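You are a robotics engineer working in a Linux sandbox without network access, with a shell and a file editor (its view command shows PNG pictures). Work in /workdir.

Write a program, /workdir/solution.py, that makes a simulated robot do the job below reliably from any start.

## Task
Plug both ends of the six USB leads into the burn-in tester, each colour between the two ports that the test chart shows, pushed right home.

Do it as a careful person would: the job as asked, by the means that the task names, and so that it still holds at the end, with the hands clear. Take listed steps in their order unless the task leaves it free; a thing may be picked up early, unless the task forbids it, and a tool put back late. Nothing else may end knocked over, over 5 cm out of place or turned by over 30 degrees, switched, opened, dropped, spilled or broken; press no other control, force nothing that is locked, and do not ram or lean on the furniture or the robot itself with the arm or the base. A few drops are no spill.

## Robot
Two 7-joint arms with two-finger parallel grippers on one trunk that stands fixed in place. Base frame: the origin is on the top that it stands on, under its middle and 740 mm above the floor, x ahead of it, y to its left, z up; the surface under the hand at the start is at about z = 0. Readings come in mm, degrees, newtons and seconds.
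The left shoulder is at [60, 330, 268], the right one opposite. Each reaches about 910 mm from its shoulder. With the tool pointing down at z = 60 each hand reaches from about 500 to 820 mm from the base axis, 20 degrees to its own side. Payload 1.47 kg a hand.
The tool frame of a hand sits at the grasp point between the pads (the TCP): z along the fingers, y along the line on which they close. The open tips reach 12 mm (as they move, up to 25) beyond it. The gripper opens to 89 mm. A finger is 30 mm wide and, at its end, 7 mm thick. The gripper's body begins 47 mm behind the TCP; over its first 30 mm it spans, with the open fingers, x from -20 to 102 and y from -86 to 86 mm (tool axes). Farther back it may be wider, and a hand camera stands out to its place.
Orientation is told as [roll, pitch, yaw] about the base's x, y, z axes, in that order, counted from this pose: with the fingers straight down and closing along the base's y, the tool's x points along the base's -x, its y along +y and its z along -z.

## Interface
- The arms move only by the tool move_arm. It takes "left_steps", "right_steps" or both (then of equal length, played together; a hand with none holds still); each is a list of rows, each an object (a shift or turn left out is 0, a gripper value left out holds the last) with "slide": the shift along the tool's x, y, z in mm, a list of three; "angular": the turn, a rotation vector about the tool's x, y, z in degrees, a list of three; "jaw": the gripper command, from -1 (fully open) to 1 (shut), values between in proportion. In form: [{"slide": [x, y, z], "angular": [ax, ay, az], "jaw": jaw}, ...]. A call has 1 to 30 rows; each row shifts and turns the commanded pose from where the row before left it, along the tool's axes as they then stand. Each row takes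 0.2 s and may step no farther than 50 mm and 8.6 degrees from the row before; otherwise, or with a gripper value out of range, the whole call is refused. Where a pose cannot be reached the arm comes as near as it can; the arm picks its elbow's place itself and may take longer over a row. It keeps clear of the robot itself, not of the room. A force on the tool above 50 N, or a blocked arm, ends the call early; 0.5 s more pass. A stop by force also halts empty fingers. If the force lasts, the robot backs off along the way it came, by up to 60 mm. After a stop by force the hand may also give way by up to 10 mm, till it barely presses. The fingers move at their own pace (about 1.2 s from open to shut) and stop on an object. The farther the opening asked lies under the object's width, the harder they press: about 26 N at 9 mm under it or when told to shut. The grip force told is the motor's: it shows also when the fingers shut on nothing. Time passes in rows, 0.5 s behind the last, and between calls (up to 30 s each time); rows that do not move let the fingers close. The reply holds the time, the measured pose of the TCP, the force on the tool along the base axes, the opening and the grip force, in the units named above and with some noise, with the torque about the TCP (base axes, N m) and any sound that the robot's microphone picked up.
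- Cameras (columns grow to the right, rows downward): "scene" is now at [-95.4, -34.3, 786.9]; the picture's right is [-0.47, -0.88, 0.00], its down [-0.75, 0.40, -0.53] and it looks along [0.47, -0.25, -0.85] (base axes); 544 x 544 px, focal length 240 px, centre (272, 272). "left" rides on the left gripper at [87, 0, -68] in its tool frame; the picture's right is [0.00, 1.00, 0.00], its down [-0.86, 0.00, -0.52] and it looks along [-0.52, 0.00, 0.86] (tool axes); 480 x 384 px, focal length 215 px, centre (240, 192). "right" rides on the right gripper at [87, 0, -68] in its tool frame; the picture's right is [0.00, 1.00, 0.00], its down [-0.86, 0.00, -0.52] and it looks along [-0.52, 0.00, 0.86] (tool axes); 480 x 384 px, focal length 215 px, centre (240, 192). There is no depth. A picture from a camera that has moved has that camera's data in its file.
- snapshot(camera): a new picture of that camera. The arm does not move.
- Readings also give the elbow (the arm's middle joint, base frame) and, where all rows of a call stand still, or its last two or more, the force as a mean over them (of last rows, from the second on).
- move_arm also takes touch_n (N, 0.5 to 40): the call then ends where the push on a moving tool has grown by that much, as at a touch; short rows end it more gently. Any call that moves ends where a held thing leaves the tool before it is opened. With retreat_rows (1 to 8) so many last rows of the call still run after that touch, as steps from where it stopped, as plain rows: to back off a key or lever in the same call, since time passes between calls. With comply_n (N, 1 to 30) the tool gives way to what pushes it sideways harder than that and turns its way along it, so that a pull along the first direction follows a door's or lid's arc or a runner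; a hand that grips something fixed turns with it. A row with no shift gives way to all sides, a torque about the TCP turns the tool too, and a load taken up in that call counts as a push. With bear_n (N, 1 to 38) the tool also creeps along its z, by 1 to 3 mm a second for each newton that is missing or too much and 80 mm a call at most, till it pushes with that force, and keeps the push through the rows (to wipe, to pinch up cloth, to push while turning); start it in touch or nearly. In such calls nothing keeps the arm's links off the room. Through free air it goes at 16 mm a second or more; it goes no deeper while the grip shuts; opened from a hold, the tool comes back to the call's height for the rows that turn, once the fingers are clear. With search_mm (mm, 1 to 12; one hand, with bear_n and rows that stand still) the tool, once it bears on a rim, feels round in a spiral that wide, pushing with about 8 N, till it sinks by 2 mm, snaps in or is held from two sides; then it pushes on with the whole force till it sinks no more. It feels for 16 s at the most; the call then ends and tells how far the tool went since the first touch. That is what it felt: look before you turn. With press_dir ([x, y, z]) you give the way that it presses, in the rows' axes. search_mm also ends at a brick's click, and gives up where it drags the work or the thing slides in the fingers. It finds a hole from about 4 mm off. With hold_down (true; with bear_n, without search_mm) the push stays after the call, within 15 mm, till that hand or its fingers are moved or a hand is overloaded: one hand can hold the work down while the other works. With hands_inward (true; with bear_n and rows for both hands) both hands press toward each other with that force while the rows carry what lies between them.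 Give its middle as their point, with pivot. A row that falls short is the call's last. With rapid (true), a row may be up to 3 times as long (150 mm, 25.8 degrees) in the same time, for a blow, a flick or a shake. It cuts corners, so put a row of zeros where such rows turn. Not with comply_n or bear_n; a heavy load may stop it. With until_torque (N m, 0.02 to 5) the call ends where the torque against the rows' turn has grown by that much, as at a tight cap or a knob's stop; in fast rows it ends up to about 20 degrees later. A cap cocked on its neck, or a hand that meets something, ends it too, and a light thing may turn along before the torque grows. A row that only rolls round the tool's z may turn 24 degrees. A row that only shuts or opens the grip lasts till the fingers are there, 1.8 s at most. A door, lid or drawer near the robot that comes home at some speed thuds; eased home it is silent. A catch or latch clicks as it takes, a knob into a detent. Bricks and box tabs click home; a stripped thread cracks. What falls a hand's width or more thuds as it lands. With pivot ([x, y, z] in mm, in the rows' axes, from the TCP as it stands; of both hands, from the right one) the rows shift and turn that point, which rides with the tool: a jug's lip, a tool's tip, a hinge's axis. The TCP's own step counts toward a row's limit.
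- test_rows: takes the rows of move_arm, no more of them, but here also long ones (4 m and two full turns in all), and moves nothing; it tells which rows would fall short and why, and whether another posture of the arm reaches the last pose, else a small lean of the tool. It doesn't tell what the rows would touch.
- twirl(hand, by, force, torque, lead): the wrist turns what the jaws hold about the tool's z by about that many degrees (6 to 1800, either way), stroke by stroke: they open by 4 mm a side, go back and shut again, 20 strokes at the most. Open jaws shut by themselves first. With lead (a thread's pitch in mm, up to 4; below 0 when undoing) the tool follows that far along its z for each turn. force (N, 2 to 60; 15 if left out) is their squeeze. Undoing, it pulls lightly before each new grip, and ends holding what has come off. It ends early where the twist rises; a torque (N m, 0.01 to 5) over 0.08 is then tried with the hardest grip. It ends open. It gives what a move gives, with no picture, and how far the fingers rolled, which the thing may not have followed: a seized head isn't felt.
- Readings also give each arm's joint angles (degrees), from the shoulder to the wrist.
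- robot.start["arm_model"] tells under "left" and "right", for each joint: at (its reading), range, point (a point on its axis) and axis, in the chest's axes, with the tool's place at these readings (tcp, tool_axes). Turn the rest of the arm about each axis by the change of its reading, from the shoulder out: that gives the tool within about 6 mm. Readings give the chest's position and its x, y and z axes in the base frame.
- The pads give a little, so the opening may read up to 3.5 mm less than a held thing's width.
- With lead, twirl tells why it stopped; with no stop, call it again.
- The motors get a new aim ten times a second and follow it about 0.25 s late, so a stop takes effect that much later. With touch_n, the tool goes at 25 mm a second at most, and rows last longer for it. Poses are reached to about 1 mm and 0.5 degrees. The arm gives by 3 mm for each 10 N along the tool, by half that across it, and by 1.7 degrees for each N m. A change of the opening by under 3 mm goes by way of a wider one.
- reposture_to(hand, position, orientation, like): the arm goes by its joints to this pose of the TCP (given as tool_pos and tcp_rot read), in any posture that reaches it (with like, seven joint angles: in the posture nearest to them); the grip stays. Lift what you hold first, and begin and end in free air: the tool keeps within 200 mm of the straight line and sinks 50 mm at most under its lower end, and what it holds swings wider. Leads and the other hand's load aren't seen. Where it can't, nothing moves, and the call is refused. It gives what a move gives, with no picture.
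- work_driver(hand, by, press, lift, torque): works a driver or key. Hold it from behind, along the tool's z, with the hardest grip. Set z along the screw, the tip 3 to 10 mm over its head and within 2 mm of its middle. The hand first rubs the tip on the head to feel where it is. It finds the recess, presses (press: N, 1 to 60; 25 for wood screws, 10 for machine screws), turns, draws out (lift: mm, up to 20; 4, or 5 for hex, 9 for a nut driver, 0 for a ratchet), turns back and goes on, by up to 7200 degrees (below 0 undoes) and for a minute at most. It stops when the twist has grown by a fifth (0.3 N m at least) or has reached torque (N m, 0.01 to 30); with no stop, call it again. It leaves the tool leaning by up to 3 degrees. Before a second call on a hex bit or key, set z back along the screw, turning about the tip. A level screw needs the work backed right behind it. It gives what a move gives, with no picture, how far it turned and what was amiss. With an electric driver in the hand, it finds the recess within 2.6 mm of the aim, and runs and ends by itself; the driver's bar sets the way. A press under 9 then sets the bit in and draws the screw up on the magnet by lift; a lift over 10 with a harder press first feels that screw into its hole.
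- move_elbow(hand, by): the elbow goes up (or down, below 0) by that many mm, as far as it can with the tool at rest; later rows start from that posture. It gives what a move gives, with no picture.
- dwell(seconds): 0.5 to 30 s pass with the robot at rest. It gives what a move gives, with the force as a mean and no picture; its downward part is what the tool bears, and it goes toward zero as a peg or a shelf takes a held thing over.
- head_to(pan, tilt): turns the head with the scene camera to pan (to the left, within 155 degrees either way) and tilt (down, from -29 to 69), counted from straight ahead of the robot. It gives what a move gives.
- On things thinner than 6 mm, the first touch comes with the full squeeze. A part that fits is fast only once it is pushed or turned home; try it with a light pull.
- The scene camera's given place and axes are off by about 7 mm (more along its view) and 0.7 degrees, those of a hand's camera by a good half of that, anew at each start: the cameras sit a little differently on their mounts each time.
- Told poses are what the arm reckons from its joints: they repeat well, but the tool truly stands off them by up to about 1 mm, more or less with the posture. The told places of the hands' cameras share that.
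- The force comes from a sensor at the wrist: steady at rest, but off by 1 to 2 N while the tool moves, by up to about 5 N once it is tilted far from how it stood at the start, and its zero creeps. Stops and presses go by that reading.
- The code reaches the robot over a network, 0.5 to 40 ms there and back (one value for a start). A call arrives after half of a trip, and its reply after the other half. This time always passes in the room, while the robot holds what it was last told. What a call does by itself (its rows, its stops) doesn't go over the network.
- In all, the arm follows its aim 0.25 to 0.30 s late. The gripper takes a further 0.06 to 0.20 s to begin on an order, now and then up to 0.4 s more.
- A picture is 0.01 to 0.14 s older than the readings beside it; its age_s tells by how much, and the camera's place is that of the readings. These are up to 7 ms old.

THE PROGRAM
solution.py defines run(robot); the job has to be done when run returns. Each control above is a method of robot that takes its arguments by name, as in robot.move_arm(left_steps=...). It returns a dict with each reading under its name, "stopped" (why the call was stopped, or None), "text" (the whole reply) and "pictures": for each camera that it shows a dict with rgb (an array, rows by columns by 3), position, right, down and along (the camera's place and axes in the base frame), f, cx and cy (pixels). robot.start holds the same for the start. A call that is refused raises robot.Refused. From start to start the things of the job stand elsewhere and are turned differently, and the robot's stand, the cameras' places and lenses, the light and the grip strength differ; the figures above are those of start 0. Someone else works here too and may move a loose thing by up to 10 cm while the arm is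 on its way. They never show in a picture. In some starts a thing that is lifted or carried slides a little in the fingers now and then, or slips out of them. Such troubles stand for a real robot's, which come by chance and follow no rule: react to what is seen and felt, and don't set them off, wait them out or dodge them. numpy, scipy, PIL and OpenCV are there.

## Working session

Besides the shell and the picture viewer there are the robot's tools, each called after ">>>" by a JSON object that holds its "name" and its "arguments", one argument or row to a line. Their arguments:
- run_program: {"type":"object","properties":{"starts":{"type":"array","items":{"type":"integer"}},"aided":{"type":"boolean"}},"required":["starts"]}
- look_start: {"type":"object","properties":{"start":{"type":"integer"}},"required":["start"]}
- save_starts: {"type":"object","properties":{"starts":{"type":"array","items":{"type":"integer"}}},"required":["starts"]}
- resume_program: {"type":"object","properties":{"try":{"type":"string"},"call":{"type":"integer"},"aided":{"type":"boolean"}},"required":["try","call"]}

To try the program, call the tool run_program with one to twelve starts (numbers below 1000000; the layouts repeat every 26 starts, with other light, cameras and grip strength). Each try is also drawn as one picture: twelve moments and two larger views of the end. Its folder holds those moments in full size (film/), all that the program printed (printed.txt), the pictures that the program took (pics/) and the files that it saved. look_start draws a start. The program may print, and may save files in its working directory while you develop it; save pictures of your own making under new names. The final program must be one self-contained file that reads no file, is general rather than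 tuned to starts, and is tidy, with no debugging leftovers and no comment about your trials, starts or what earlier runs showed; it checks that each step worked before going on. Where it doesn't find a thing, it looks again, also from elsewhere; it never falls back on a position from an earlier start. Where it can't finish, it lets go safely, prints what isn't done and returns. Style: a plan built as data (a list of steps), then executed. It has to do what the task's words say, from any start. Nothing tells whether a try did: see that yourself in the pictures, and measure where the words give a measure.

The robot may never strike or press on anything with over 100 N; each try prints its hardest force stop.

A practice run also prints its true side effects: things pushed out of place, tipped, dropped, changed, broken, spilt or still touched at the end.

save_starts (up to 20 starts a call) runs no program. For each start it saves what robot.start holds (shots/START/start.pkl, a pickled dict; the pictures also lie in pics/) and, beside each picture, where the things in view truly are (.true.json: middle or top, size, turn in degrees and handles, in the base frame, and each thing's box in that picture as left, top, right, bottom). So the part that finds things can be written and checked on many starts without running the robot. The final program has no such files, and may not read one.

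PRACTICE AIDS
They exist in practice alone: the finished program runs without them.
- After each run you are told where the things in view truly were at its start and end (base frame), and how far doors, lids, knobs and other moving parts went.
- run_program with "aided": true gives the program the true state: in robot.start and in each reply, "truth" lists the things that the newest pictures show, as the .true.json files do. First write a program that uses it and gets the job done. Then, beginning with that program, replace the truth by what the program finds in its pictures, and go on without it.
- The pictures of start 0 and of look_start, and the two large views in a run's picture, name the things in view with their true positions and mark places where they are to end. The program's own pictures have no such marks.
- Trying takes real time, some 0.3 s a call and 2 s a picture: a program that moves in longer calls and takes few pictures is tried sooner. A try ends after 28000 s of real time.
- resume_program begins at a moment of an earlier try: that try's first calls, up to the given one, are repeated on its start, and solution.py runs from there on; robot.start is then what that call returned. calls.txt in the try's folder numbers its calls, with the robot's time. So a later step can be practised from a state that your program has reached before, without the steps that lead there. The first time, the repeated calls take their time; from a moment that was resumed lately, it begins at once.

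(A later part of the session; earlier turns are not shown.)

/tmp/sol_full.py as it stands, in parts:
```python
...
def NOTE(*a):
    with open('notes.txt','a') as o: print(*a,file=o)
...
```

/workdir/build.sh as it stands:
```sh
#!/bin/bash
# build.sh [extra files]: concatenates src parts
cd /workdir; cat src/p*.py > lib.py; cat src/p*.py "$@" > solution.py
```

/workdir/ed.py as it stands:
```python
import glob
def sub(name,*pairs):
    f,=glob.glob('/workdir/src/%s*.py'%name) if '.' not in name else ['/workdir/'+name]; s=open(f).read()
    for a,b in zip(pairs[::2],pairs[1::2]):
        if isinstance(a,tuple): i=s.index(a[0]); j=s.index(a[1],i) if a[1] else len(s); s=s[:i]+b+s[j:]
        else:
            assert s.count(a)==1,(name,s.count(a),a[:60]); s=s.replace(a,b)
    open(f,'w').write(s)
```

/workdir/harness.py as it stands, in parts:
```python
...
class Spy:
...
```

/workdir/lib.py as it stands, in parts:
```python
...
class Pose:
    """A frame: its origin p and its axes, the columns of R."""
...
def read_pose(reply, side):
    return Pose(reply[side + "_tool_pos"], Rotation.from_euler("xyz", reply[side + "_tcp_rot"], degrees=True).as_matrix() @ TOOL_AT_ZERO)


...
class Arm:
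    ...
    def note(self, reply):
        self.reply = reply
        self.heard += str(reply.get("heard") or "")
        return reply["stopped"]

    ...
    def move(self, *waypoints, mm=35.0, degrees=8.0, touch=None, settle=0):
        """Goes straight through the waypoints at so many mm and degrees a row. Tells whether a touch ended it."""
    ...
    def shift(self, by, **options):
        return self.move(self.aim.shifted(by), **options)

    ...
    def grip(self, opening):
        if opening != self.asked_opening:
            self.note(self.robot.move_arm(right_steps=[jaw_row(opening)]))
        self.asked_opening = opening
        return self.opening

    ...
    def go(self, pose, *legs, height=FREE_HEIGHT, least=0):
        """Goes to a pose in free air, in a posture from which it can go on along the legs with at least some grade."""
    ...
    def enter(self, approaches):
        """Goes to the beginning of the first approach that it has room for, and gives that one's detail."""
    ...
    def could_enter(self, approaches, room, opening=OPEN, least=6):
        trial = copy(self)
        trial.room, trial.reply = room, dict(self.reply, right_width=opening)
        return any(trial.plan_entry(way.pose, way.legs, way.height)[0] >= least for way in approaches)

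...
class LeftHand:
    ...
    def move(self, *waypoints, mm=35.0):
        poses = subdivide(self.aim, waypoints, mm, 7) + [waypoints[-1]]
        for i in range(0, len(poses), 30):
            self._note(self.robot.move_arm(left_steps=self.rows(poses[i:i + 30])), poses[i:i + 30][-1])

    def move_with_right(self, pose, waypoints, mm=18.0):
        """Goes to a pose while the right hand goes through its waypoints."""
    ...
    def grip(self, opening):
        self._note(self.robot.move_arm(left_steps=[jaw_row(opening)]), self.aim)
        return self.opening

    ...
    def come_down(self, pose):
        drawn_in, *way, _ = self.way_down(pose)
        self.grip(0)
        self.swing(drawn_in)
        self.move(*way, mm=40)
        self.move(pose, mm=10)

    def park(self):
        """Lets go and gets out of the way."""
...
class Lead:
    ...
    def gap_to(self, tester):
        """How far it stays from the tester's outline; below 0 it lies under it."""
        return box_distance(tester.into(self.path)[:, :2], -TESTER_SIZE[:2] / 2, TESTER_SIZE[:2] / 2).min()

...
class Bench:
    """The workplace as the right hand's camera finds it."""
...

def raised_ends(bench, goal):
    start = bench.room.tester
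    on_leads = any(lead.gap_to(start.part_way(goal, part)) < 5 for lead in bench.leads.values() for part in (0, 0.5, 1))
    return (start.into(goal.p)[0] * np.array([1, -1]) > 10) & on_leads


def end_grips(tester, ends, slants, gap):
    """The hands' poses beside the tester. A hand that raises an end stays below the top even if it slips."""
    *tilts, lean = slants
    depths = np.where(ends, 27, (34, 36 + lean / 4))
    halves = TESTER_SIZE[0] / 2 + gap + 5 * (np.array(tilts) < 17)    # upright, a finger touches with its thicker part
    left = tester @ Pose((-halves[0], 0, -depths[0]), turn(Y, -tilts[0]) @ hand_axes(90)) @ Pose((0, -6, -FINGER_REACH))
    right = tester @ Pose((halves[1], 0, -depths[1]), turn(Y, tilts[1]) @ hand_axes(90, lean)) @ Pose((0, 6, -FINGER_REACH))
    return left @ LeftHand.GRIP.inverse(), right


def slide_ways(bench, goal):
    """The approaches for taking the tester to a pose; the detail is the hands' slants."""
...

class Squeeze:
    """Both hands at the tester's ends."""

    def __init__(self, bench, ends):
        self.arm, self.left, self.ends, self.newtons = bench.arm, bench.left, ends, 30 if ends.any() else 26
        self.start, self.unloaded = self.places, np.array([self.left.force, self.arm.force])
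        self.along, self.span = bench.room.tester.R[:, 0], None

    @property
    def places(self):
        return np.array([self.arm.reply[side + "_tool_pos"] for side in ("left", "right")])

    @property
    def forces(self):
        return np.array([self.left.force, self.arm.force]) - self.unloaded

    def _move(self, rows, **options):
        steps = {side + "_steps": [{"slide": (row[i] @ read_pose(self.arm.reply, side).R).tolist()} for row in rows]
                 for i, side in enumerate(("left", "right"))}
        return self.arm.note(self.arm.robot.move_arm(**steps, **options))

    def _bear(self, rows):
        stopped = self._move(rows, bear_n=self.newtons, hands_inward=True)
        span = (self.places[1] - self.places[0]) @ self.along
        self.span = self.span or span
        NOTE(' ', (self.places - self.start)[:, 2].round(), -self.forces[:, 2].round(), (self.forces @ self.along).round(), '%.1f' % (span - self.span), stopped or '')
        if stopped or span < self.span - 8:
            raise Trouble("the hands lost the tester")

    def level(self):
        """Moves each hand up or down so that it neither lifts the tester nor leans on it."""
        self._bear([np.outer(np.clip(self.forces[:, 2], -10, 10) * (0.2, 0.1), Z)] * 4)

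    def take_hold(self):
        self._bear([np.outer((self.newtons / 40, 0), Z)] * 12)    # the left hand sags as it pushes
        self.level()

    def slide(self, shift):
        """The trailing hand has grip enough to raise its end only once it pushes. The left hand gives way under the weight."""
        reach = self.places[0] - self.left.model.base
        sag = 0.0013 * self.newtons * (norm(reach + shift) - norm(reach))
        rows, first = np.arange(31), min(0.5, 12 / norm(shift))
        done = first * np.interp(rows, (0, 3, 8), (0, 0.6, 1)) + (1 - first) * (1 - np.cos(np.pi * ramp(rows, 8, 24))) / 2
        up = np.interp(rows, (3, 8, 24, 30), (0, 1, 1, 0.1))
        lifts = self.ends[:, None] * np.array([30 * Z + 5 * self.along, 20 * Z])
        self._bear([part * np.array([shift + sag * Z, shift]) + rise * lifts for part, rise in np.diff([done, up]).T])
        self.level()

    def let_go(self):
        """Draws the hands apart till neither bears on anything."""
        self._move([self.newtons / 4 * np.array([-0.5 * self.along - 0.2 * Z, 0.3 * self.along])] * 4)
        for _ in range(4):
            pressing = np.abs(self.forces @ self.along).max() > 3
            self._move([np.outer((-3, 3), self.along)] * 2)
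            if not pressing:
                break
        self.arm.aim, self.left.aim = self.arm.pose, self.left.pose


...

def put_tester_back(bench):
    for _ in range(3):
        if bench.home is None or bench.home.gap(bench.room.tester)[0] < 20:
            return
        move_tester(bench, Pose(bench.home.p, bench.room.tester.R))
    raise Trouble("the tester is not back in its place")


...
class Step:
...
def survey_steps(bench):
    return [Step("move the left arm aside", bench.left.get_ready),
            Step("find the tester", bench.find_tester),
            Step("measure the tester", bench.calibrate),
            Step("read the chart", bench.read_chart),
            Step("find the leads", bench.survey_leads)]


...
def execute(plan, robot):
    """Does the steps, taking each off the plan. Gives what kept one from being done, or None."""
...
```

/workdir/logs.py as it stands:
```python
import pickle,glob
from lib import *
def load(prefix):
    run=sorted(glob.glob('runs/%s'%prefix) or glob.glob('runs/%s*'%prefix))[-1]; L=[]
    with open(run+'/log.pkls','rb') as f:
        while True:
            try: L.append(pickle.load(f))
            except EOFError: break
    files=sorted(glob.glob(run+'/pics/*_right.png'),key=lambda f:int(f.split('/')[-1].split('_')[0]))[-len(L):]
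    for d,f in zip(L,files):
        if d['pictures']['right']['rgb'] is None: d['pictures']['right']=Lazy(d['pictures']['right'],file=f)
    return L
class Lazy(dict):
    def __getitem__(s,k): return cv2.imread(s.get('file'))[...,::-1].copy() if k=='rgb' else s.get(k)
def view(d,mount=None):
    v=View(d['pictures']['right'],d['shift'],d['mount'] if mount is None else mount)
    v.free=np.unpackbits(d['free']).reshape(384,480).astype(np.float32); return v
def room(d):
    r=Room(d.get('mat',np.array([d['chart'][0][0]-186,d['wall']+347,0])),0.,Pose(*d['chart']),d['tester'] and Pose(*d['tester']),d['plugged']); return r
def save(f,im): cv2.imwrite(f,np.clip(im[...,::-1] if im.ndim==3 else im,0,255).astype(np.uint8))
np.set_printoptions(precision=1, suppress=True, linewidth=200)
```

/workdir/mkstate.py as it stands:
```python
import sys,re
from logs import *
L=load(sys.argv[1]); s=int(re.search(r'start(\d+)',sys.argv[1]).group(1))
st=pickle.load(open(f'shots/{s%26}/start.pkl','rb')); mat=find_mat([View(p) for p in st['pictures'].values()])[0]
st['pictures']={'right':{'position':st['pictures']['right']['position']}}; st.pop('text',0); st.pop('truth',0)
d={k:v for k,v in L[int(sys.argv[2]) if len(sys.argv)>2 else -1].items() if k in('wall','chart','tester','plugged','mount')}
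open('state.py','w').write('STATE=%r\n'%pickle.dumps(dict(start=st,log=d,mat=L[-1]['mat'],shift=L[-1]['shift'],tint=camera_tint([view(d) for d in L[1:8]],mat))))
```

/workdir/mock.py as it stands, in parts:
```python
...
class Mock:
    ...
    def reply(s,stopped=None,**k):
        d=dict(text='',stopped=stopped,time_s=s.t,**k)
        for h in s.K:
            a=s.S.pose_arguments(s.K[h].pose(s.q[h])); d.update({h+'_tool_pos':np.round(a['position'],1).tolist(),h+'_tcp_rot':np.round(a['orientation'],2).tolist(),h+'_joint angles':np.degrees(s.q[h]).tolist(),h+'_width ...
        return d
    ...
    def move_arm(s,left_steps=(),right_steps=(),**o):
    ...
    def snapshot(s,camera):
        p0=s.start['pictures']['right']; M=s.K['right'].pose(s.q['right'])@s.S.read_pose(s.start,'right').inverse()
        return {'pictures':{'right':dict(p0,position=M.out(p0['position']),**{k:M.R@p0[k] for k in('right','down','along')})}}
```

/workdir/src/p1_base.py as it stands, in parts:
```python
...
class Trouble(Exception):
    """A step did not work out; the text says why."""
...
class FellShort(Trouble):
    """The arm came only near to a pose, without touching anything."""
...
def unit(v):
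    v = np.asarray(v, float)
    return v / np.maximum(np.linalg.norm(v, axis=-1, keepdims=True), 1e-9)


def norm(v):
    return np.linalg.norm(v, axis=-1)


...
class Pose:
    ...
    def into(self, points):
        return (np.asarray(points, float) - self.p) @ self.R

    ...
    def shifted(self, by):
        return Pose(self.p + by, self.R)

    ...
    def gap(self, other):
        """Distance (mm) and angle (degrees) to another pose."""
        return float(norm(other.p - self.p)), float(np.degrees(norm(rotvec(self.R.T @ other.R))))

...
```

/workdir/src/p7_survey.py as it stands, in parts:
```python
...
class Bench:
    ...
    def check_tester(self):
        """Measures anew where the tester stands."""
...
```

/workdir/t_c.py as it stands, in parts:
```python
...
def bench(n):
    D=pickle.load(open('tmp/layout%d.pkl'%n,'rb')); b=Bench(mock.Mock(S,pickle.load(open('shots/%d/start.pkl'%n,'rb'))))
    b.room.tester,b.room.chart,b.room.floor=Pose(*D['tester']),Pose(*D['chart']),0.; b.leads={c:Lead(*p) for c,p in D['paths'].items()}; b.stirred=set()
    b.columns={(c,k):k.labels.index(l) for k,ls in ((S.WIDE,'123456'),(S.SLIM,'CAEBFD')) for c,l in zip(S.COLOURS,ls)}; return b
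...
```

```bash
cd /workdir
cat > e1.py <<'E'
from ed import sub
sub('p8a',"depths = np.where(ends, 27, (34, 36 + lean / 4))","depths = np.where(ends, END_RISE + 4, (34, 36 + lean / 4))",
"def raised_ends(","END_RISE = 15.0\n\n\ndef raised_ends(",
("class Squeeze:","def put_tester_back"),'''class Squeeze:
    """Both hands at the tester's ends."""

    GIVE = np.array([0.75, 0.2])    # mm for each newton that a hand lifts

    def __init__(self, bench):
        self.arm, self.left, self.along = bench.arm, bench.left, bench.room.tester.R[:, 0]
        self.start, self.unloaded = self.places, np.array([self.left.force, self.arm.force])

    @property
    def places(self):
        return np.array([self.arm.reply[side + "_tool_pos"] for side in ("left", "right")])

    @property
    def moved(self):
        return self.places - self.start

    @property
    def forces(self):
        return np.array([self.left.force, self.arm.force]) - self.unloaded

    def _move(self, rows, **options):
        steps = {side + "_steps": [{"slide": (row[i] @ read_pose(self.arm.reply, side).R).tolist()} for row in rows]
                 for i, side in enumerate(("left", "right"))}
        return self.arm.note(self.arm.robot.move_arm(**steps, **options))

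    def _bear(self, rows, newtons):
        stopped = self._move(rows, bear_n=newtons, hands_inward=True)
        NOTE(' ', (self.moved @ self.along).round(), self.moved[:, 2].round(), -self.forces[:, 2].round(), (self.forces @ self.along).round(), '%.1f' % self.left.aim.gap(self.left.pose)[1], PEEK(self.arm), (stopped or '')[:60])
        if stopped:
            raise FellShort(f"the hands were stopped ({stopped})")

    def lift_to(self, heights, loads):
        """The shifts after which the hands stand so high and carry so much."""
        return np.outer(heights - self.moved[:, 2] + self.GIVE * (loads + self.forces[:, 2]), Z)

    def take_hold(self, newtons):
        self._bear([np.outer((newtons / 40, 0), Z)] * 12, newtons)    # the left hand sags as it pushes
        self.start = self.places - self.moved.mean(0) * (1, 1, 0)

    def slide(self, shift, ends, newtons):
        """Goes in short strokes, setting the hands' heights right in each. A hand can raise its end only once it pushes."""
        heights, loads = END_RISE * ends, np.where(ends, 11, 4)
        self._bear([np.tile(2.5 * unit(shift), (2, 1))] * 2 + [self.lift_to(heights, loads) / 12 + 0.3 * unit(shift)] * 12, newtons + 2)
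        for _ in range(6 + int(norm(shift) / 20)):
            rest = (shift - self.moved) * (1, 1, 0)
            closed = (rest[1] - rest[0]) @ self.along
            rest += np.outer((0.5, -0.5), closed * self.along)
            if closed > 8:
                raise Trouble("the hands lost the tester")
            if norm(rest.mean(0)) < 4:
                break
            self._bear([(rest * min(1, 26 / norm(rest).max()) + self.lift_to(heights, loads)) / 8] * 8, newtons)
        self._bear([self.lift_to(0.25 * heights, 2) / 10] * 10, newtons)

    def let_go(self):
        """Draws the hands apart till neither bears on anything."""
        push = np.abs(self.forces @ self.along).mean()
        self._move([push / 4 * np.array([-0.5 * self.along - 0.2 * Z, 0.3 * self.along])] * 4)
        for _ in range(4):
            pressing = np.abs(self.forces @ self.along).max() > 3
            self._move([np.outer((-3, 3), self.along)] * 2)
            if not pressing:
                break
        self.arm.aim, self.left.aim = self.arm.pose, self.left.pose


def slide_tester(bench, goal, ends, slants):
    """With the hands beside the tester: takes it to the goal and lets go. Where an arm is overtaxed, it squeezes less."""
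    for newtons in (22, 20, 18, 16):
        start, grips = bench.room.tester, end_grips(bench.room.tester, ends, slants, 5)
        bench.left.move_with_right(grips[0], [grips[1]] * 3, 5)
        squeeze = Squeeze(bench)
        try:
            squeeze.take_hold(newtons)
            return squeeze.slide((goal.p - start.p) * (1, 1, 0), ends, newtons)
        except FellShort:
            continue
        finally:
            bench.room.tester = start.shifted(squeeze.moved.mean(0) * (1, 1, 0))
            squeeze.let_go()


def move_tester(bench, goal):
    """Takes the tester to a pose that is turned as its present one, and measures where it came to stand."""
    arm, left, start, ends = bench.arm, bench.left, bench.room.tester, raised_ends(bench, goal)
    arm.grip(0)
    slants = arm.enter(slide_ways(bench, goal))
    beside = end_grips(start, ends, slants, 14)
    arm.move(beside[1].shifted(45 * Z))
    if arm.move(beside[1], mm=5, touch=6):
        raise Trouble("the hand met something beside the tester")
    bench.home, bench.stirred = bench.home or start, set(bench.loose)
    NOTE('slide', (goal.p - start.p).round(), ends, slants)
    try:
        left.come_down(beside[0])
        slide_tester(bench, goal, ends, slants)
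    finally:
        left.park()
    arm.shift(220 * Z)
    bench.check_tester()
    NOTE('slid', goal.into(bench.room.tester.p), round(goal.gap(bench.room.tester)[1]))


''')
E
python e1.py; cat src/p7_survey.py; sed -n 1,60p src/p1_base.py; cat t_ride.py
```

```text
# ---------------------------------------------------------------- getting to know the workplace

class Bench:
    """The workplace as the right hand's camera finds it."""

    def __init__(self, robot):
        self.robot = robot
        self.mat = find_mat([View(picture) for picture in robot.start["pictures"].values()])
        self.room = Room(self.mat, floor=60.0, chart=chart_pose(self.mat + 180 * X))
        self.arm = Arm(robot, self.room)
        self.left = LeftHand(self.arm)
        self.tint = None        # of the right hand's camera
        self.columns = None     # of the ports, by colour and kind of plug
        self.home = None        # where the tester belongs, once it has been moved
        self.loose = list(COLOURS)
        self.leads = {}         # how the loose leads were last seen to lie
        self.stirred = set(COLOURS)    # those that may have moved since

    def photograph(self, choices):
        """Takes pictures from the first of some series of poses that the arm has room for."""
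        for poses in choices:
            try:
                self.arm.go(poses[0], (poses, replace(self.room, shy=True)))
            except NoWay:
                continue
            views = [self.arm.look()]
            for pose in poses[1:]:
                self.arm.move(pose, mm=48, settle=2)
                views.append(self.arm.look())
            return views
        raise NoWay("no room for the camera")

    def read_chart(self):
        for aside in (0, 60, -60):
            middle = self.room.chart.out((0, 170, 0))
            view, = self.photograph([sight(middle, 300, 0, slant, aside)] for slant in (35, 20, 5))
            chart, score = find_chart(view, self.mat + 190 * X)
            self.columns = read_chart(view, chart) if score > 0.3 else None
            if self.columns:
                self.room.chart = chart
                return
        raise Trouble("the chart cannot be read")

    def find_tester(self):
        self.arm.grip(0)
        self.arm.shift(max(0, 390 - self.arm.aim.p[2]) * Z)
        for place in (self.mat, self.mat + 120 * Y, self.mat - 120 * Y):
            view, = self.photograph([sight(place, 400, 0, slant)] for slant in (-10, -25))
            tester, score = search_tester(view, place, 170, range(-150, -29, 3))
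            if score > 0.4:
                self.room.tester, self.room.floor = tester, 0.0
                return
        raise Trouble("the tester is not to be seen")

    def calibrate(self):
        """Finds how the camera sits on the hand, from the tester's marks seen from several sides."""
        views = []
        for distance, facing, slant, aside in ((200, 0, -30, 0), (170, 0, 15, 0), (160, 50, -5, 40), (190, 90, -20, 0),
                                               (160, -50, -5, -40), (190, -90, -20, 0), (260, 0, -10, 0)):
            try:
                views += self.photograph([[sight(self.room.tester.p, distance, facing, slant, aside)]])
            except NoWay:
                continue
        tester = self.room.tester
        for _ in range(2):
            tester, self.arm.mount, agree = fit_tester(views, tester, self.arm.mount)
        if agree < 40:
            raise Trouble("the tester's marks are not clear")
        mat = find_mat(views)
        if norm(mat - self.mat) < 40:
            self.mat = self.room.mat = mat
        self.room.tester, self.tint = tester, camera_tint(views, self.mat)

    def evidence(self, view, colour):
        view.bench = bench_pixels(view, self.room)
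        return Evidence(view, likeness(view, colour, self.tint, 40))

    def survey_leads(self):
        views = []
        for offset in ((200, 170), (30, 170), (-150, 170), (-150, -170), (30, -170), (200, -170)):
            try:
                views += self.photograph([sight(self.mat + (*offset, 0), 320, 0, slant, aside)] for slant in (0, -15, -30, -40) for aside in (0, -60))
            except NoWay:
                continue
        self.track_tester(min(views, key=lambda view: norm(view.pose.p - self.room.tester.p)), 8)
        for view in views:
            view.bench = bench_pixels(view, self.room)
        self.leads, self.stirred = find_leads(views, self.loose, self.tint, self.room, self.leads), set()

    def lead(self, colour):
        """A loose lead as it lies now."""
        if colour in self.stirred or colour not in self.leads:
            self.survey_leads()
        if colour not in self.leads:
            raise Trouble("the lead is not to be seen")
        return self.leads[colour]

    def other_discs(self, colour):
        return np.concatenate([[(0, 999, 0, 0)]] + [lead.discs() for other, lead in self.leads.items() if other != colour])

    def locate_slim(self, colour):
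        """The pose of a loose lead's slim plug, from a close look."""
        lead = self.lead(colour)
        near = lead.path[0]
        evidence = [self.evidence(view, colour) for view in self.views_of(near, 170, (12, 30), 3)]
        self.track_tester(evidence[-1].view, 8)
        for reach in (30, 90):
            span = np.arange(-reach, reach + 1, 2.0)
            points = np.stack([grid(span + near[0], span + near[1], z) for z in np.arange(2, 30, 2.0)])
            plug, merit = find_lying_plug(evidence, SLIM, np.r_[plug_places(evidence, points, 3), [near]])
            other = find_lying_plug(evidence, WIDE, plug.out([-11 * X]))[1]
            NOTE(colour, 'lying', round(merit, 2), round(other, 2), ERR(colour, SLIM, plug), plug.R[2])
            if other > max(0.4, merit + 0.03):
                self.leads[colour] = Lead(lead.path[::-1], lead.shown[::-1])
                raise Trouble("the slim plug is at the other end")
            if merit > 0.4:
                return plug
        raise Trouble("the slim plug is not where it was")

    def locate_hanging(self, colour, views, expected):
        if colour != "white":
            return find_hanging_plug([self.evidence(view, colour) for view in views], expected)
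        return find_hanging_plug([Evidence(view, paleness(view, self.tint), 0.1) for view in views], expected)

    def track_tester(self, view, tolerance):
        """Checks in a picture that the tester stands where it did, and follows it if not. Tells whether it has moved."""
        known = self.room.tester
        tester, _, agree = fit_tester([view], known)
        if agree < 6:
            rough, score = search_tester(view, known.p, 110, heading(known.R[:, 0]) + np.arange(-30, 31, 3))
            tester, _, agree = fit_tester([view], rough)
        moved = agree >= 6 and norm(tester.out([(-95, 0, 0), (95, 0, 0)]) - known.out([(-95, 0, 0), (95, 0, 0)])).max() > tolerance
        self.room.tester = tester if moved else known
        return moved

    def check_tester(self):
        """Measures anew where the tester stands."""
        for reach in (20, 170):
            known, views = self.room.tester, []
            for facings in ((0, 20, -20), (50, 80, 30), (-50, -80, -30)):
                try:
                    views += self.photograph([sight(known.p, far, facing, slant)] for far in (220, 300, 360) for facing in facings for slant in (-15, -30))
                except NoWay:
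                    continue
            for view in views:
                rough, _ = search_tester(view, known.p, reach, heading(known.R[:, 0]) + np.arange(-30, 31, 3))
                tester, _, agree = fit_tester(views, rough)
                if agree >= 14:
                    self.room.tester = tester
                    return views
            self.find_tester()
        raise Trouble("the tester's marks are not clear")

    def views_of(self, target, distance, slants, count, height=FREE_HEIGHT):
        """Pictures of a place from several directions, at these angles from the vertical."""
        arm, shy, outward = self.arm, replace(self.room, shy=True), heading(target - self.arm.model.base)
        choices, views, taken = [], [], []
        for slant, side in product(slants, range(0, 360, 30)):
            direction = turn(Z, outward + side) @ turn(Y, slant) @ Z
            if self.room.distance(target + np.outer(np.arange(20, distance, 10), direction)).min() < 5:
                continue
            for far, facing, lean in product((1, 1.3, 1.6), (0, -35, 35, -70, 70), (0, -15, 15, -30)):
                axes = hand_axes(outward + facing, lean)
                right, down, along = -direction @ axes @ CAMERA_AXES
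                pose = Pose(target + far * distance * direction - axes @ CAMERA_PLACE, axes)
                if abs(right) < 0.7 * along and -0.6 * along < down < 0.4 * abs(right) - 0.12 * along and shy.takes_hand(pose, arm.opening):
                    choices.append((pose, direction, 40 * far + abs(facing) / 10))

        def merit(choice):
            pose, direction, cost = choice
            return min([50] + [60 * norm(direction - other) for other in taken]) - cost - np.dot(arm.aim.gap(pose), (0.02, 0.1))

        while choices and len(views) < count:
            choices.sort(key=merit, reverse=True)
            chosen = next((choice for choice in choices[:100] if arm.grade(([choice[0]], shy)) >= 5), None)
            if not chosen and len(views) >= 2:
                break
            try:
                if chosen:
                    arm.move(chosen[0], mm=48, settle=2)
                else:
                    chosen = choices[0]
                    arm.go(chosen[0], height=height, least=3)
            except (NoWay, FellShort):
                choices = [choice for choice in choices if norm(choice[0].p - chosen[0].p) > 25]
                continue
            views.append(arm.look())
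            taken.append(chosen[1])
            choices = [choice for choice in choices if norm(choice[1] - chosen[1]) > 0.25]
        if len(views) < 2:
            raise NoWay("no room for the camera")
        return views


"""Plugs the six USB leads into the burn-in tester as the test chart shows.

The right arm does the work. Lengths are in mm, in the base frame unless said otherwise.
"""
from copy import copy
from dataclasses import dataclass, field, replace
from itertools import product

import cv2
import numpy as np
from scipy import ndimage, sparse
from scipy.optimize import least_squares, linear_sum_assignment
from scipy.sparse.csgraph import dijkstra
from scipy.spatial.distance import cdist
from scipy.spatial.transform import Rotation

cv2.setNumThreads(1)

X, Y, Z = np.eye(3)
COLOURS = ("red", "yellow", "green", "blue", "white", "black")


@dataclass(frozen=True)
class Kind:
    """One of a lead's two plugs, and the row of ports that takes it."""
    name: str
    body: tuple    # length, width, thickness of the moulding
    shell: tuple   # the same of the metal end
    row: float     # the row's place across the tester
    labels: str


WIDE = Kind("wide", (23.0, 16.0, 8.4), (12.0, 12.0, 4.5), 24.0, "123456")
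SLIM = Kind("slim", (22.0, 12.3, 7.0), (7.0, 8.3, 2.6), -24.0, "ABCDEF")
CABLE_LENGTH = 240.0
CABLE_RADIUS = 2.0
TESTER_SIZE = np.array([240.0, 120.0, 50.0])
PORT_COLUMNS = np.arange(6) * 38.0 - 95.0
CHART_SIZE = (420.0, 305.0)
CHART_LEAN = 30.0
MAT_SIZE = np.array([340.0, 570.0])
FINGER_REACH = 25.7        # of the nearly shut fingers, beyond the TCP
FINGER_HALF_WIDTH = 15.0
CAMERA_PLACE = np.array([86.3, 0.0, -66.4])    # in the tool frame
CAMERA_AXES = np.array([[0.0, -0.857, -0.515], [1.0, 0.0, 0.0], [0.0, -0.515, 0.857]])


class Trouble(Exception):
    """A step did not work out; the text says why."""


class NoWay(Trouble):
    """The arm has no room for a move, and has not begun it."""


class FellShort(Trouble):
    """The arm came only near to a pose, without touching anything."""


class Caught(Trouble):
import logs,sys
from logs import *
run,c=sys.argv[1:3]; L=load(run); last=None; S={}
for i,d in enumerate(L):
    if d['tester'] is None: continue
    T=Pose(*d['tester']); tt={t['name']:t['centre'] for t in d['truth'] or [] if c in t['name']}; S.update(tt)
    if len(tt)>=2:
        P=np.array([S.get(c+k,(0,0,0)) for k in(' slim plug',' usb lead',' wide plug')]); now=np.r_[P.ravel(),T.p]
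        if P[1,2]<15 and (last is None or np.abs(now-last).max()>6): print(i,d['tag'][-22:],'T',T.p[:2].round(),round(heading(T.R[:,0])),P[:,:2].astype(int).tolist(),'u',T.into(P)[:,:2].astype(int).tolist()); last=now
```

```bash
cd /workdir; cat > exp.py <<'E'
def PEEK(arm):
    arm.robot.snapshot(camera='scene'); t=TRUTH.get('burn-in tester',{})
    return str(t.get('foot_top_z'))+' '+' '.join('%s%d,%d'%(c[0],*TRUTH[c+' usb lead']['centre'][:2]) for c in UNDER if c+' usb lead' in TRUTH)
UNDER=[]
def run(robot):
    global raised_ends
    robot=Spy(robot); b=Bench(robot); execute(survey_steps(b),robot); T=b.room.tester
    UNDER[:]=[c for c,l in b.leads.items() if l.gap_to(T)<0]
    def go(sign,ends):
        global raised_ends
        raised_ends=lambda bench,goal:np.array(ends,bool)
        for d in (140,110,80,50) if sign else (0,):
            goal=Pose(T.p+sign*d*T.R[:,0],b.room.tester.R)
            if b.arm.could_enter(slide_ways(b,goal),b.room,0,3): break
        execute([Step('slide',move_tester,(b,goal))],robot)
    go(1,(1,0)); go(-1,(0,1)); go(0,(0,0))
E
./build.sh harness.py exp.py
```

```text
(no output)
```

>>> {"name": "run_program", "arguments": {
  "starts": [135,149,145,148],
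  "aided": true
}}

```text
start 135: the program ran to its end; ended at 315 s after 180 calls; force stops 0; side effects: none; picture: runs/041_start135/film.png
truly, at the start (base frame, mm): red usb lead middle [388.0, -238.0, 2.0]; red wide plug middle [527.0, -266.0, 4.0], turned -101.0 degrees; red slim plug middle [251.0, -210.0, 4.0], turned -102.0 degrees; yellow usb lead middle [272.0, -535.0, 2.0]; yellow wide plug middle [412.0, -543.0, 4.0], turned -85.0 degrees; yellow slim plug middle [135.0, -516.0, 4.0], turned -94.0 degrees; green usb lead middle [297.0, -108.0, 2.0]; green wide plug middle [439.0, -102.0, 4.0], turned -88.0 degrees; blue usb lead middle [398.0, -608.0, 2.0]; blue wide plug middle [540.0, -604.0, 4.0], turned -88.0 degrees; blue slim plug middle [258.0, -612.0, 4.0], turned -88.0 degrees; white usb lead middle [286.0, -173.0, 2.0]; white wide plug middle [425.0, -139.0, 4.0], turned -76.0 degrees; black usb lead middle [359.0, -521.0, 3.0]; black wide plug middle [499.0, -497.0, 4.0], turned -82.0 degrees; black slim plug middle [221.0, -544.0, 4.0], turned -82.0 degrees
truly, at the end (base frame, mm): red usb lead middle [355.0, -87.0, 2.0]; red wide plug middle [476.0, -135.0, 4.0], turned -141.0 degrees; yellow usb lead middle [271.0, -553.0, 2.0]; green usb lead middle [290.0, -71.0, 2.0]; green wide plug middle [429.0, -55.0, 4.0], turned -99.0 degrees; white usb lead middle [263.0, -106.0, 2.0]; white wide plug middle [393.0, -59.0, 4.0], turned -90.0 degrees; white slim plug middle [161.0, -198.0, 4.0], turned -43.0 degrees; black usb lead middle [371.0, -582.0, 4.0]; burn-in tester middle [397.0, -331.0, 25.0], turned -74.0 degrees; test chart middle [669.0, -339.0, 133.0], turned -91.0 degrees; press iron middle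 [500.0, 483.0, 138.0], turned -90.0 degrees; heat guard middle [375.0, -1.0, 24.0], turned -90.0 degrees; plug-in lamp holder middle [445.0, -1.0, 39.0], turned -90.0 degrees; lamp parts block middle [445.0, -1.0, 14.0], turned -90.0 degrees; small round bulb middle [515.0, -1.0, 44.0], turned -90.0 degrees

start 149: the program ran to its end; ended at 309 s after 173 calls; force stops 0; side effects: none; picture: runs/041_start149/film.png
truly, at the start (base frame, mm): red usb lead middle [319.0, -332.0, 2.0]; red wide plug middle [462.0, -333.0, 5.0], turned -90.0 degrees; red slim plug middle [180.0, -332.0, 4.0], turned -90.0 degrees; yellow usb lead middle [390.0, -614.0, 2.0]; yellow wide plug middle [532.0, -606.0, 4.0], turned -87.0 degrees; yellow slim plug middle [251.0, -621.0, 4.0], turned -87.0 degrees; green usb lead middle [272.0, -210.0, 3.0]; green wide plug middle [414.0, -207.0, 5.0], turned -90.0 degrees; green slim plug middle [132.0, -215.0, 4.0], turned -88.0 degrees; blue usb lead middle [281.0, -593.0, 2.0]; blue wide plug middle [423.0, -579.0, 4.0], turned -84.0 degrees; blue slim plug middle [143.0, -606.0, 4.0], turned -84.0 degrees; white usb lead middle [318.0, -223.0, 2.0]; white wide plug middle [447.0, -161.0, 4.0], turned -65.0 degrees; white slim plug middle [192.0, -282.0, 4.0], turned -65.0 degrees; black usb lead middle [345.0, -448.0, 2.0]
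truly, at the end (base frame, mm): red usb lead middle [324.0, -221.0, 2.0]; red wide plug middle [458.0, -227.0, 4.0], turned -113.0 degrees; red slim plug middle [218.0, -295.0, 4.0], turned -40.0 degrees; green usb lead middle [271.0, -202.0, 4.0]; green wide plug middle [414.0, -198.0, 5.0], turned -94.0 degrees; green slim plug middle [132.0, -215.0, 4.0], turned -88.0 degrees; blue usb lead middle [281.0, -630.0, 2.0]; white usb lead middle [315.0, -210.0, 2.0]; white wide plug middle [447.0, -161.0, 4.0], turned -68.0 degrees; white slim plug middle [197.0, -279.0, 4.0], turned -53.0 degrees; black usb lead middle [344.0, -510.0, 2.0]; black slim plug middle [219.0, -464.0, 4.0], turned -130.0 degrees; burn-in tester middle [361.0, -409.0, 26.0], turned -91.0 degrees; test chart middle [669.0, -410.0, 133.0], turned -91.0 degrees; heat guard middle [375.0, -51.0, 24.0], turned -90.0 degrees; plug-in lamp holder middle [445.0, -51.0, 39.0], turned -90.0 degrees

start 145: the program ran to its end; ended at 329 s after 189 calls; force stops 0; side effects: none; picture: runs/041_start145/film.png
truly, at the start (base frame, mm): red usb lead middle [250.0, -293.0, 2.0]; red wide plug middle [384.0, -342.0, 4.0], turned -110.0 degrees; red slim plug middle [119.0, -245.0, 4.0], turned -110.0 degrees; yellow wide plug middle [284.0, -541.0, 5.0], turned -75.0 degrees; green usb lead middle [218.0, -54.0, 2.0]; green wide plug middle [356.0, -90.0, 4.0], turned -105.0 degrees; blue usb lead middle [265.0, -572.0, 3.0]; blue wide plug middle [404.0, -596.0, 4.0], turned -102.0 degrees; white usb lead middle [252.0, -213.0, 2.0]; white wide plug middle [388.0, -253.0, 4.0], turned -105.0 degrees; white slim plug middle [118.0, -173.0, 4.0], turned -106.0 degrees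; black wide plug middle [348.0, -505.0, 4.0], turned -109.0 degrees; test chart middle [569.0, -349.0, 133.0], turned -89.0 degrees; small round bulb middle [415.0, -1.0, 44.0], turned -90.0 degrees; plug-in lamp holder middle [345.0, -1.0, 39.0], turned -90.0 degrees; heat guard middle [275.0, -1.0, 24.0], turned -90.0 degrees
truly, at the end (base frame, mm): red usb lead middle [242.0, -101.0, 2.0]; red wide plug middle [365.0, -138.0, 4.0], turned -135.0 degrees; red slim plug middle [136.0, -167.0, 4.0], turned -35.0 degrees; green usb lead middle [218.0, -53.0, 2.0]; green wide plug middle [356.0, -90.0, 4.0], turned -107.0 degrees; blue wide plug middle [398.0, -598.0, 4.0], turned -75.0 degrees; white usb lead middle [247.0, -93.0, 2.0]; white wide plug middle [376.0, -124.0, 4.0], turned -127.0 degrees; white slim plug middle [131.0, -151.0, 4.0], turned -45.0 degrees; black usb lead middle [215.0, -562.0, 2.0]; black slim plug middle [121.0, -467.0, 4.0], turned -153.0 degrees; burn-in tester middle [271.0, -324.0, 25.0], turned -82.0 degrees; test chart middle [569.0, -349.0, 133.0], turned -89.0 degrees; heat guard middle [275.0, -1.0, 24.0], turned -90.0 degrees; plug-in lamp holder middle [345.0, -1.0, 39.0], turned -90.0 degrees; press iron middle [400.0, 483.0, 138.0], turned -90.0 degrees

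start 148: the program ran to its end; ended at 336 s after 194 calls; force stops 0; side effects: none; picture: runs/041_start148/film.png
truly, at the start (base frame, mm): red usb lead middle [254.0, -179.0, 2.0]; red wide plug middle [391.0, -139.0, 4.0], turned -74.0 degrees; red slim plug middle [120.0, -219.0, 4.0], turned -74.0 degrees; yellow usb lead middle [246.0, -441.0, 2.0]; yellow wide plug middle [381.0, -486.0, 4.0], turned -108.0 degrees; green usb lead middle [264.0, -10.0, 2.0]; green wide plug middle [398.0, -56.0, 4.0], turned -109.0 degrees; green slim plug middle [132.0, 35.0, 4.0], turned -109.0 degrees; blue usb lead middle [268.0, -568.0, 2.0]; blue wide plug middle [407.0, -598.0, 4.0], turned -102.0 degrees; white usb lead middle [243.0, -97.0, 2.0]; white wide plug middle [386.0, -93.0, 4.0], turned -88.0 degrees; white slim plug middle [104.0, -102.0, 4.0], turned -88.0 degrees; black usb lead middle [328.0, -373.0, 2.0]; black wide plug middle [470.0, -382.0, 4.0], turned -94.0 degrees; black slim plug middle [189.0, -364.0, 4.0], turned -94.0 degrees
truly, at the end (base frame, mm): red usb lead middle [236.0, -76.0, 2.0]; red wide plug middle [365.0, -76.0, 4.0], turned -119.0 degrees; red slim plug middle [146.0, -167.0, 4.0], turned -27.0 degrees; yellow usb lead middle [255.0, -514.0, 2.0]; yellow slim plug middle [150.0, -426.0, 4.0], turned -137.0 degrees; green usb lead middle [264.0, -8.0, 2.0]; green wide plug middle [399.0, -53.0, 4.0], turned -112.0 degrees; green slim plug middle [132.0, 35.0, 4.0], turned -109.0 degrees; white usb lead middle [237.0, -58.0, 2.0]; white wide plug middle [376.0, -61.0, 4.0], turned -111.0 degrees; white slim plug middle [106.0, -101.0, 4.0], turned -71.0 degrees; black usb lead middle [337.0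, -426.0, 2.0]; black wide plug middle [470.0, -383.0, 4.0], turned -68.0 degrees; black slim plug middle [206.0, -410.0, 4.0], turned -121.0 degrees; burn-in tester middle [314.0, -310.0, 25.0], turned -78.0 degrees; test chart middle [615.0, -311.0, 133.0], turned -90.0 degrees
```

```bash
cd /workdir; for r in runs/041_*; do echo $r; cat $r/notes.txt | tr -s ' ' | sed 's/\. / /g; s/\.\]/]/g'; done
```

```text
runs/041_start135
slide [ 39 -134 -1] [ True False] (20, 4, -15)
 [ 2 -3] [-0 0] [-4 6] [-24 19] 1.8 [0.0, 52.0] r388,-238 
 [7 6] [14 -0] [10 9] [-26 25] 3.3 [0.0, 52.0] r388,-238 
 [33 31] [18 -1] [9 6] [-25 20] 3.2 [0.0, 52.0] r388,-238 
 [59 57] [17 -1] [10 11] [-24 21] 3.2 [0.0, 52.0] r388,-238 
 [85 83] [18 -2] [9 6] [-24 19] 3.1 [0.0, 52.0] r388,-238 
 [112 110] [18 -2] [9 7] [-24 20] 3.1 [0.0, 52.0] r388,-238 
 [138 136] [18 -1] [ 9 10] [-23 20] 2.9 [0.0, 52.0] r388,-238 
 [138 137] [2 0] [4 8] [-27 21] 2.7 [0.0, 52.0] r388,-238 
slid [-1.4 -0.2 0.5] 0
slide [-77 268 2] [False True] (20, 4, -15)
 [ 2 -4] [1 0] [-3 6] [-27 16] 1.6 [0.0, 50.0] r388,-238 
 [-5 -8] [-1 17] [4 7] [-20 26] 1.9 [-1.0, 66.0] r388,-238 
 [-31 -33] [-0 16] [4 7] [-19 26] 1.9 [-1.0, 66.0] r388,-238 
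 [-58 -60] [ 0 17] [4 7] [-19 26] 1.8 [-1.0, 66.0] r388,-238 
 [-83 -85] [ 1 16] [1 7] [-19 27] 1.6 [-1.0, 64.0] r388,-238 
 [-110 -111] [ 1 17] [3 7] [-18 25] 1.8 [-1.0, 64.0] r390,-227 
 [-135 -137] [ 2 17] [1 7] [-18 28] 1.6 [-1.0, 64.0] r389,-210 
 [-161 -162] [ 2 17] [-1 6] [-18 27] 1.3 [-1.0, 63.0] r386,-191 
 [-187 -188] [ 2 16] [1 7] [-17 26] 1.5 [-1.0, 62.0] r381,-173 
 [-213 -214] [ 2 16] [-2 7] [-17 27] 1.2 [-1.0, 62.0] r373,-148 
 [-239 -240] [ 3 16] [1 7] [-16 27] 1.3 [-1.0, 60.0] r366,-122 
 [-265 -266] [ 4 16] [-2 7] [-17 27] 1.3 [-1.0, 60.0] r359,-98 
 [-278 -279] [ 4 16] [-0 7] [-17 27] 1.3 [0.0, 60.0] r355,-85 
 [-278 -278] [4 7] [-4 -3] [-16 27] 1.0 [0.0, 50.0] r355,-85 
slid [ 2.8 -0.1 -1.7] 0
slide [ 38 -132 0] [False False] (20, 20, -15)
 [ 2 -2] [-0 0] [1 4] [-18 22] 1.8 [0.0, 50.0] r355,-85 
 [4 4] [0 0] [-1 2] [-30 16] 2.5 [0.0, 50.0] r355,-86 
 [30 29] [1 1] [6 2] [-26 15] 2.8 [0.0, 50.0] r355,-87 
 [56 56] [1 0] [1 1] [-30 14] 2.8 [0.0, 50.0] r355,-87 
 [82 82] [2 1] [2 0] [-28 14] 2.8 [0.0, 50.0] r355,-87 
 [108 108] [3 0] [ 3 -0] [-28 13] 2.8 [0.0, 50.0] r355,-87 
 [135 134] [3 1] [3 4] [-27 14] 2.6 [0.0, 50.0] r355,-87 
 [135 135] [3 1] [-2 1] [-29 13] 2.4 [0.0, 50.0] r355,-87 
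slid [-2.4 1.1 -0.7] 0
runs/041_start145
slide [ 15 -139 -1] [ True False] (20, 4, -15)
 [ 2 -4] [-1 2] [-0 6] [-20 25] 1.6 [1.0, 52.0] r250,-293 w252,-213 
 [4 3] [14 -2] [10 10] [-25 23] 3.0 [-1.0, 65.0] r250,-293 w252,-213 
 [31 29] [16 -2] [11 13] [-24 23] 3.0 [-1.0, 67.0] r250,-293 w252,-213 
 [57 56] [16 -2] [10 13] [-23 23] 3.0 [-1.0, 66.0] r250,-293 w252,-213 
 [83 82] [16 -2] [10 11] [-23 21] 2.9 [-1.0, 66.0] r250,-293 w252,-213 
 [110 108] [16 -2] [10 12] [-24 23] 3.0 [-1.0, 65.0] r250,-293 w252,-213 
 [136 134] [17 -2] [10 11] [-24 22] 2.9 [-1.0, 66.0] r250,-293 w252,-213 
 [141 139] [16 -2] [10 10] [-24 21] 2.9 [-1.0, 65.0] r250,-293 w252,-213 
 [141 140] [ 1 -0] [ 5 10] [-29 22] 2.8 [0.0, 50.0] r250,-293 w252,-213 
slid [1.3 0.2 0.1] 1
slide [-27 250 2] [False True] (4, 4, -15)
 [ 5 -4] [2 0] [-1 6] [-18 21] 1.6 [0.0, 50.0] r250,-293 w252,-213 
 [-7 -8] [-1 16] [ 2 10] [-22 26] 1.3 [-1.0, 66.0] r250,-293 w252,-213 
 [-35 -36] [-1 15] [ 5 10] [-20 25] 1.6 [-1.0, 64.0] r253,-285 w252,-213 
 [-61 -61] [-1 16] [ 5 10] [-20 24] 1.6 [-1.0, 65.0] r256,-267 w252,-213 
 [-86 -87] [-1 16] [4 9] [-20 26] 1.6 [-1.0, 63.0] r256,-249 w252,-213 
 [-112 -114] [-0 15] [ 5 10] [-20 25] 1.6 [-1.0, 62.0] r255,-232 w253,-206 
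 [-138 -139] [-0 16] [3 9] [-19 26] 1.6 [-1.0, 62.0] r253,-215 w255,-190 
 [-164 -165] [-0 16] [4 9] [-19 25] 1.5 [-1.0, 61.0] r252,-190 w255,-171 
 [-191 -192] [-0 15] [4 9] [-20 24] 1.7 [-1.0, 61.0] r250,-164 w253,-151 
 [-216 -217] [-0 16] [2 9] [-20 26] 1.6 [-1.0, 61.0] r247,-139 w251,-131 
 [-242 -243] [ 0 15] [4 9] [-19 25] 1.8 [-1.0, 61.0] r244,-113 w248,-106 
 [-251 -252] [ 0 15] [4 8] [-20 26] 1.8 [-1.0, 61.0] r244,-104 w248,-96 
 [-251 -251] [1 7] [-2 0] [-20 27] 2.0 [-1.0, 61.0] r244,-103 w248,-95 
slid [-0.4 0.1 -2.1] 0
slide [ 12 -110 1] [False False] (4, 20, -15)
 [ 2 -5] [-1 1] [2 8] [-17 26] 1.9 [0.0, 50.0] r243,-100 w247,-93 
 [2 2] [-0 0] [-5 -2] [-33 12] 2.8 [0.0, 50.0] r243,-101 w247,-93 
 [29 29] [1 0] [11 11] [-22 20] 3.2 [0.0, 50.0] r242,-101 w247,-93 
 [55 55] [ 1 -1] [-1 1] [-30 16] 3.0 [0.0, 50.0] r242,-101 w247,-93 
 [81 81] [1 0] [6 3] [-26 17] 3.1 [0.0, 50.0] r242,-101 w247,-93 
 [107 107] [2 0] [2 2] [-27 14] 2.9 [0.0, 50.0] r242,-101 w247,-93 
 [108 108] [2 0] [-1 2] [-28 16] 2.7 [0.0, 50.0] r242,-101 w247,-93 
slid [-4.7 0.7 -1 ] 1
runs/041_start148
slide [ 22 -108 1] [ True False] (20, 4, -15)
 [ 1 -4] [-0 0] [-2 6] [-20 23] 1.5 [0.0, 52.0] b328,-373 
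 [5 4] [14 -2] [11 12] [-24 23] 3.1 [-1.0, 64.0] b329,-374 
 [31 30] [16 -2] [11 10] [-22 20] 3.0 [-1.0, 65.0] b329,-374 
 [57 56] [16 -1] [11 11] [-22 20] 2.8 [-1.0, 63.0] b329,-374 
 [83 82] [17 -1] [11 12] [-22 21] 2.9 [-1.0, 63.0] b329,-374 
 [110 108] [16 -1] [9 7] [-23 19] 2.9 [-1.0, 61.0] b329,-374 
 [110 110] [ 6 -0] [-1 6] [-27 19] 2.1 [0.0, 52.0] b329,-375 
slid [ 1.4 0.2 -0.9] 1
slide [-49 247 -0] [False True] (20, 4, -15)
 [ 2 -4] [-0 1] [-2 5] [-24 20] 1.8 [0.0, 52.0] b329,-375 
 [ -8 -10] [-2 16] [6 8] [-20 27] 2.4 [0.0, 52.0] b329,-374 
 [-35 -36] [-2 17] [7 8] [-19 25] 2.3 [0.0, 52.0] b329,-374 
 [-60 -61] [-1 16] [5 8] [-19 25] 2.1 [0.0, 52.0] b329,-374 
 [-86 -87] [-0 17] [4 7] [-17 25] 1.9 [0.0, 52.0] b329,-374 
 [-112 -114] [ 0 16] [2 8] [-19 26] 1.8 [0.0, 52.0] b329,-374 
 [-138 -139] [ 1 17] [1 7] [-18 28] 1.7 [0.0, 52.0] b329,-374 
 [-164 -165] [ 2 15] [2 8] [-17 27] 1.8 [0.0, 52.0] b329,-374 
 [-190 -191] [ 2 17] [1 7] [-17 27] 1.7 [0.0, 52.0] b329,-374 
 [-216 -217] [ 2 16] [0 8] [-17 26] 1.7 [0.0, 52.0] b329,-374 
 [-242 -243] [ 2 16] [-2 7] [-18 28] 1.5 [0.0, 52.0] b329,-374 
 [-251 -252] [ 3 16] [0 7] [-19 28] 1.7 [0.0, 52.0] b329,-374 
 [-251 -250] [4 5] [-2 -1] [-18 27] 1.5 [0.0, 52.0] b329,-374 
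slid [ 2.2 -1.5 -0.3] 0
slide [ 28 -135 1] [False False] (20, 20, -15)
 [ 2 -2] [0 0] [2 6] [-16 25] 1.5 [0.0, 50.0] b329,-374 
 [3 3] [0 0] [-2 3] [-28 16] 2.1 [0.0, 50.0] b329,-374 
 [29 29] [1 1] [7 1] [-25 16] 2.7 [0.0, 50.0] b329,-374 
 [55 55] [1 0] [ 0 -0] [-28 14] 2.4 [0.0, 50.0] b329,-374 
 [82 82] [1 1] [4 2] [-27 16] 2.7 [0.0, 50.0] b329,-387 
 [108 108] [2 0] [1 1] [-28 14] 2.5 [0.0, 50.0] b334,-406 
 [135 134] [2 1] [4 4] [-25 17] 2.6 [0.0, 50.0] b337,-426 
 [135 135] [2 1] [-2 1] [-29 14] 2.3 [0.0, 50.0] b337,-426 
slid [-3.4 0.1 -0.8] 0
runs/041_start149
slide [ -3 -110 -0] [ True False] (27, 4, -15)
 [ 4 -5] [1 2] [-3 5] [-22 20] 1.4 [1.0, 52.0] r319,-332 b345,-448 
 [6 5] [12 -2] [10 11] [-24 24] 3.0 [-1.0, 63.0] r319,-332 b345,-448 
 [32 30] [17 -2] [10 10] [-23 21] 2.9 [-1.0, 67.0] r319,-332 b345,-448 
 [58 57] [16 -1] [10 13] [-22 23] 2.9 [-1.0, 65.0] r319,-332 b345,-448 
 [84 82] [17 -2] [10 9] [-23 21] 2.8 [-1.0, 65.0] r319,-332 b345,-448 
 [110 108] [17 -2] [9 9] [-24 21] 2.9 [-1.0, 65.0] r319,-332 b345,-448 
 [111 110] [ 4 -1] [ 4 11] [-25 23] 2.3 [0.0, 52.0] r319,-332 b346,-448 
slid [-0 1.3 -0.4] 0
slide [ 4 190 1] [False True] (27, 4, -15)
 [ 5 -4] [1 0] [-2 5] [-24 19] 1.4 [0.0, 52.0] r319,-332 b346,-448 
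 [-7 -9] [-2 17] [5 8] [-21 27] 1.9 [-1.0, 66.0] r319,-332 b346,-447 
 [-33 -35] [-2 16] [6 8] [-19 25] 2.0 [-1.0, 65.0] r319,-332 b346,-447 
 [-59 -61] [-2 16] [6 8] [-19 25] 1.9 [-1.0, 65.0] r319,-332 b346,-447 
 [-85 -87] [-2 16] [5 8] [-20 27] 1.8 [-1.0, 65.0] r319,-316 b346,-447 
 [-112 -113] [-1 16] [6 8] [-19 25] 1.9 [-1.0, 64.0] r320,-292 b346,-447 
 [-138 -139] [-1 17] [4 8] [-18 26] 1.8 [-1.0, 64.0] r321,-269 b346,-447 
 [-163 -165] [ 0 15] [6 8] [-18 25] 1.7 [-1.0, 62.0] r323,-246 b346,-447 
 [-189 -190] [ 0 16] [2 8] [-18 26] 1.2 [-1.0, 62.0] r324,-222 b346,-447 
 [-188 -189] [1 5] [1 1] [-18 26] 1.3 [-1.0, 62.0] r324,-221 b346,-447 
slid [ 1.4 0.8 -0.9] 1
slide [ -3 -79 1] [False False] (20, 20, -15)
 [ 2 -3] [0 1] [-0 4] [-22 23] 1.7 [0.0, 52.0] r324,-221 b346,-447 
 [4 4] [ 0 -0] [2 4] [-29 19] 2.4 [0.0, 51.0] r324,-221 b346,-448 
 [31 31] [-0 -0] [6 4] [-26 18] 2.6 [0.0, 52.0] r324,-221 b346,-466 
 [56 56] [0 0] [5 1] [-27 17] 2.5 [0.0, 52.0] r324,-221 b345,-489 
 [79 79] [-0 0] [5 2] [-28 17] 2.6 [0.0, 51.0] r324,-221 b344,-510 
 [79 79] [-0 0] [1 2] [-28 17] 2.3 [0.0, 52.0] r324,-221 b344,-510 
slid [ 0.6 -1.1 -0.6] 0
```

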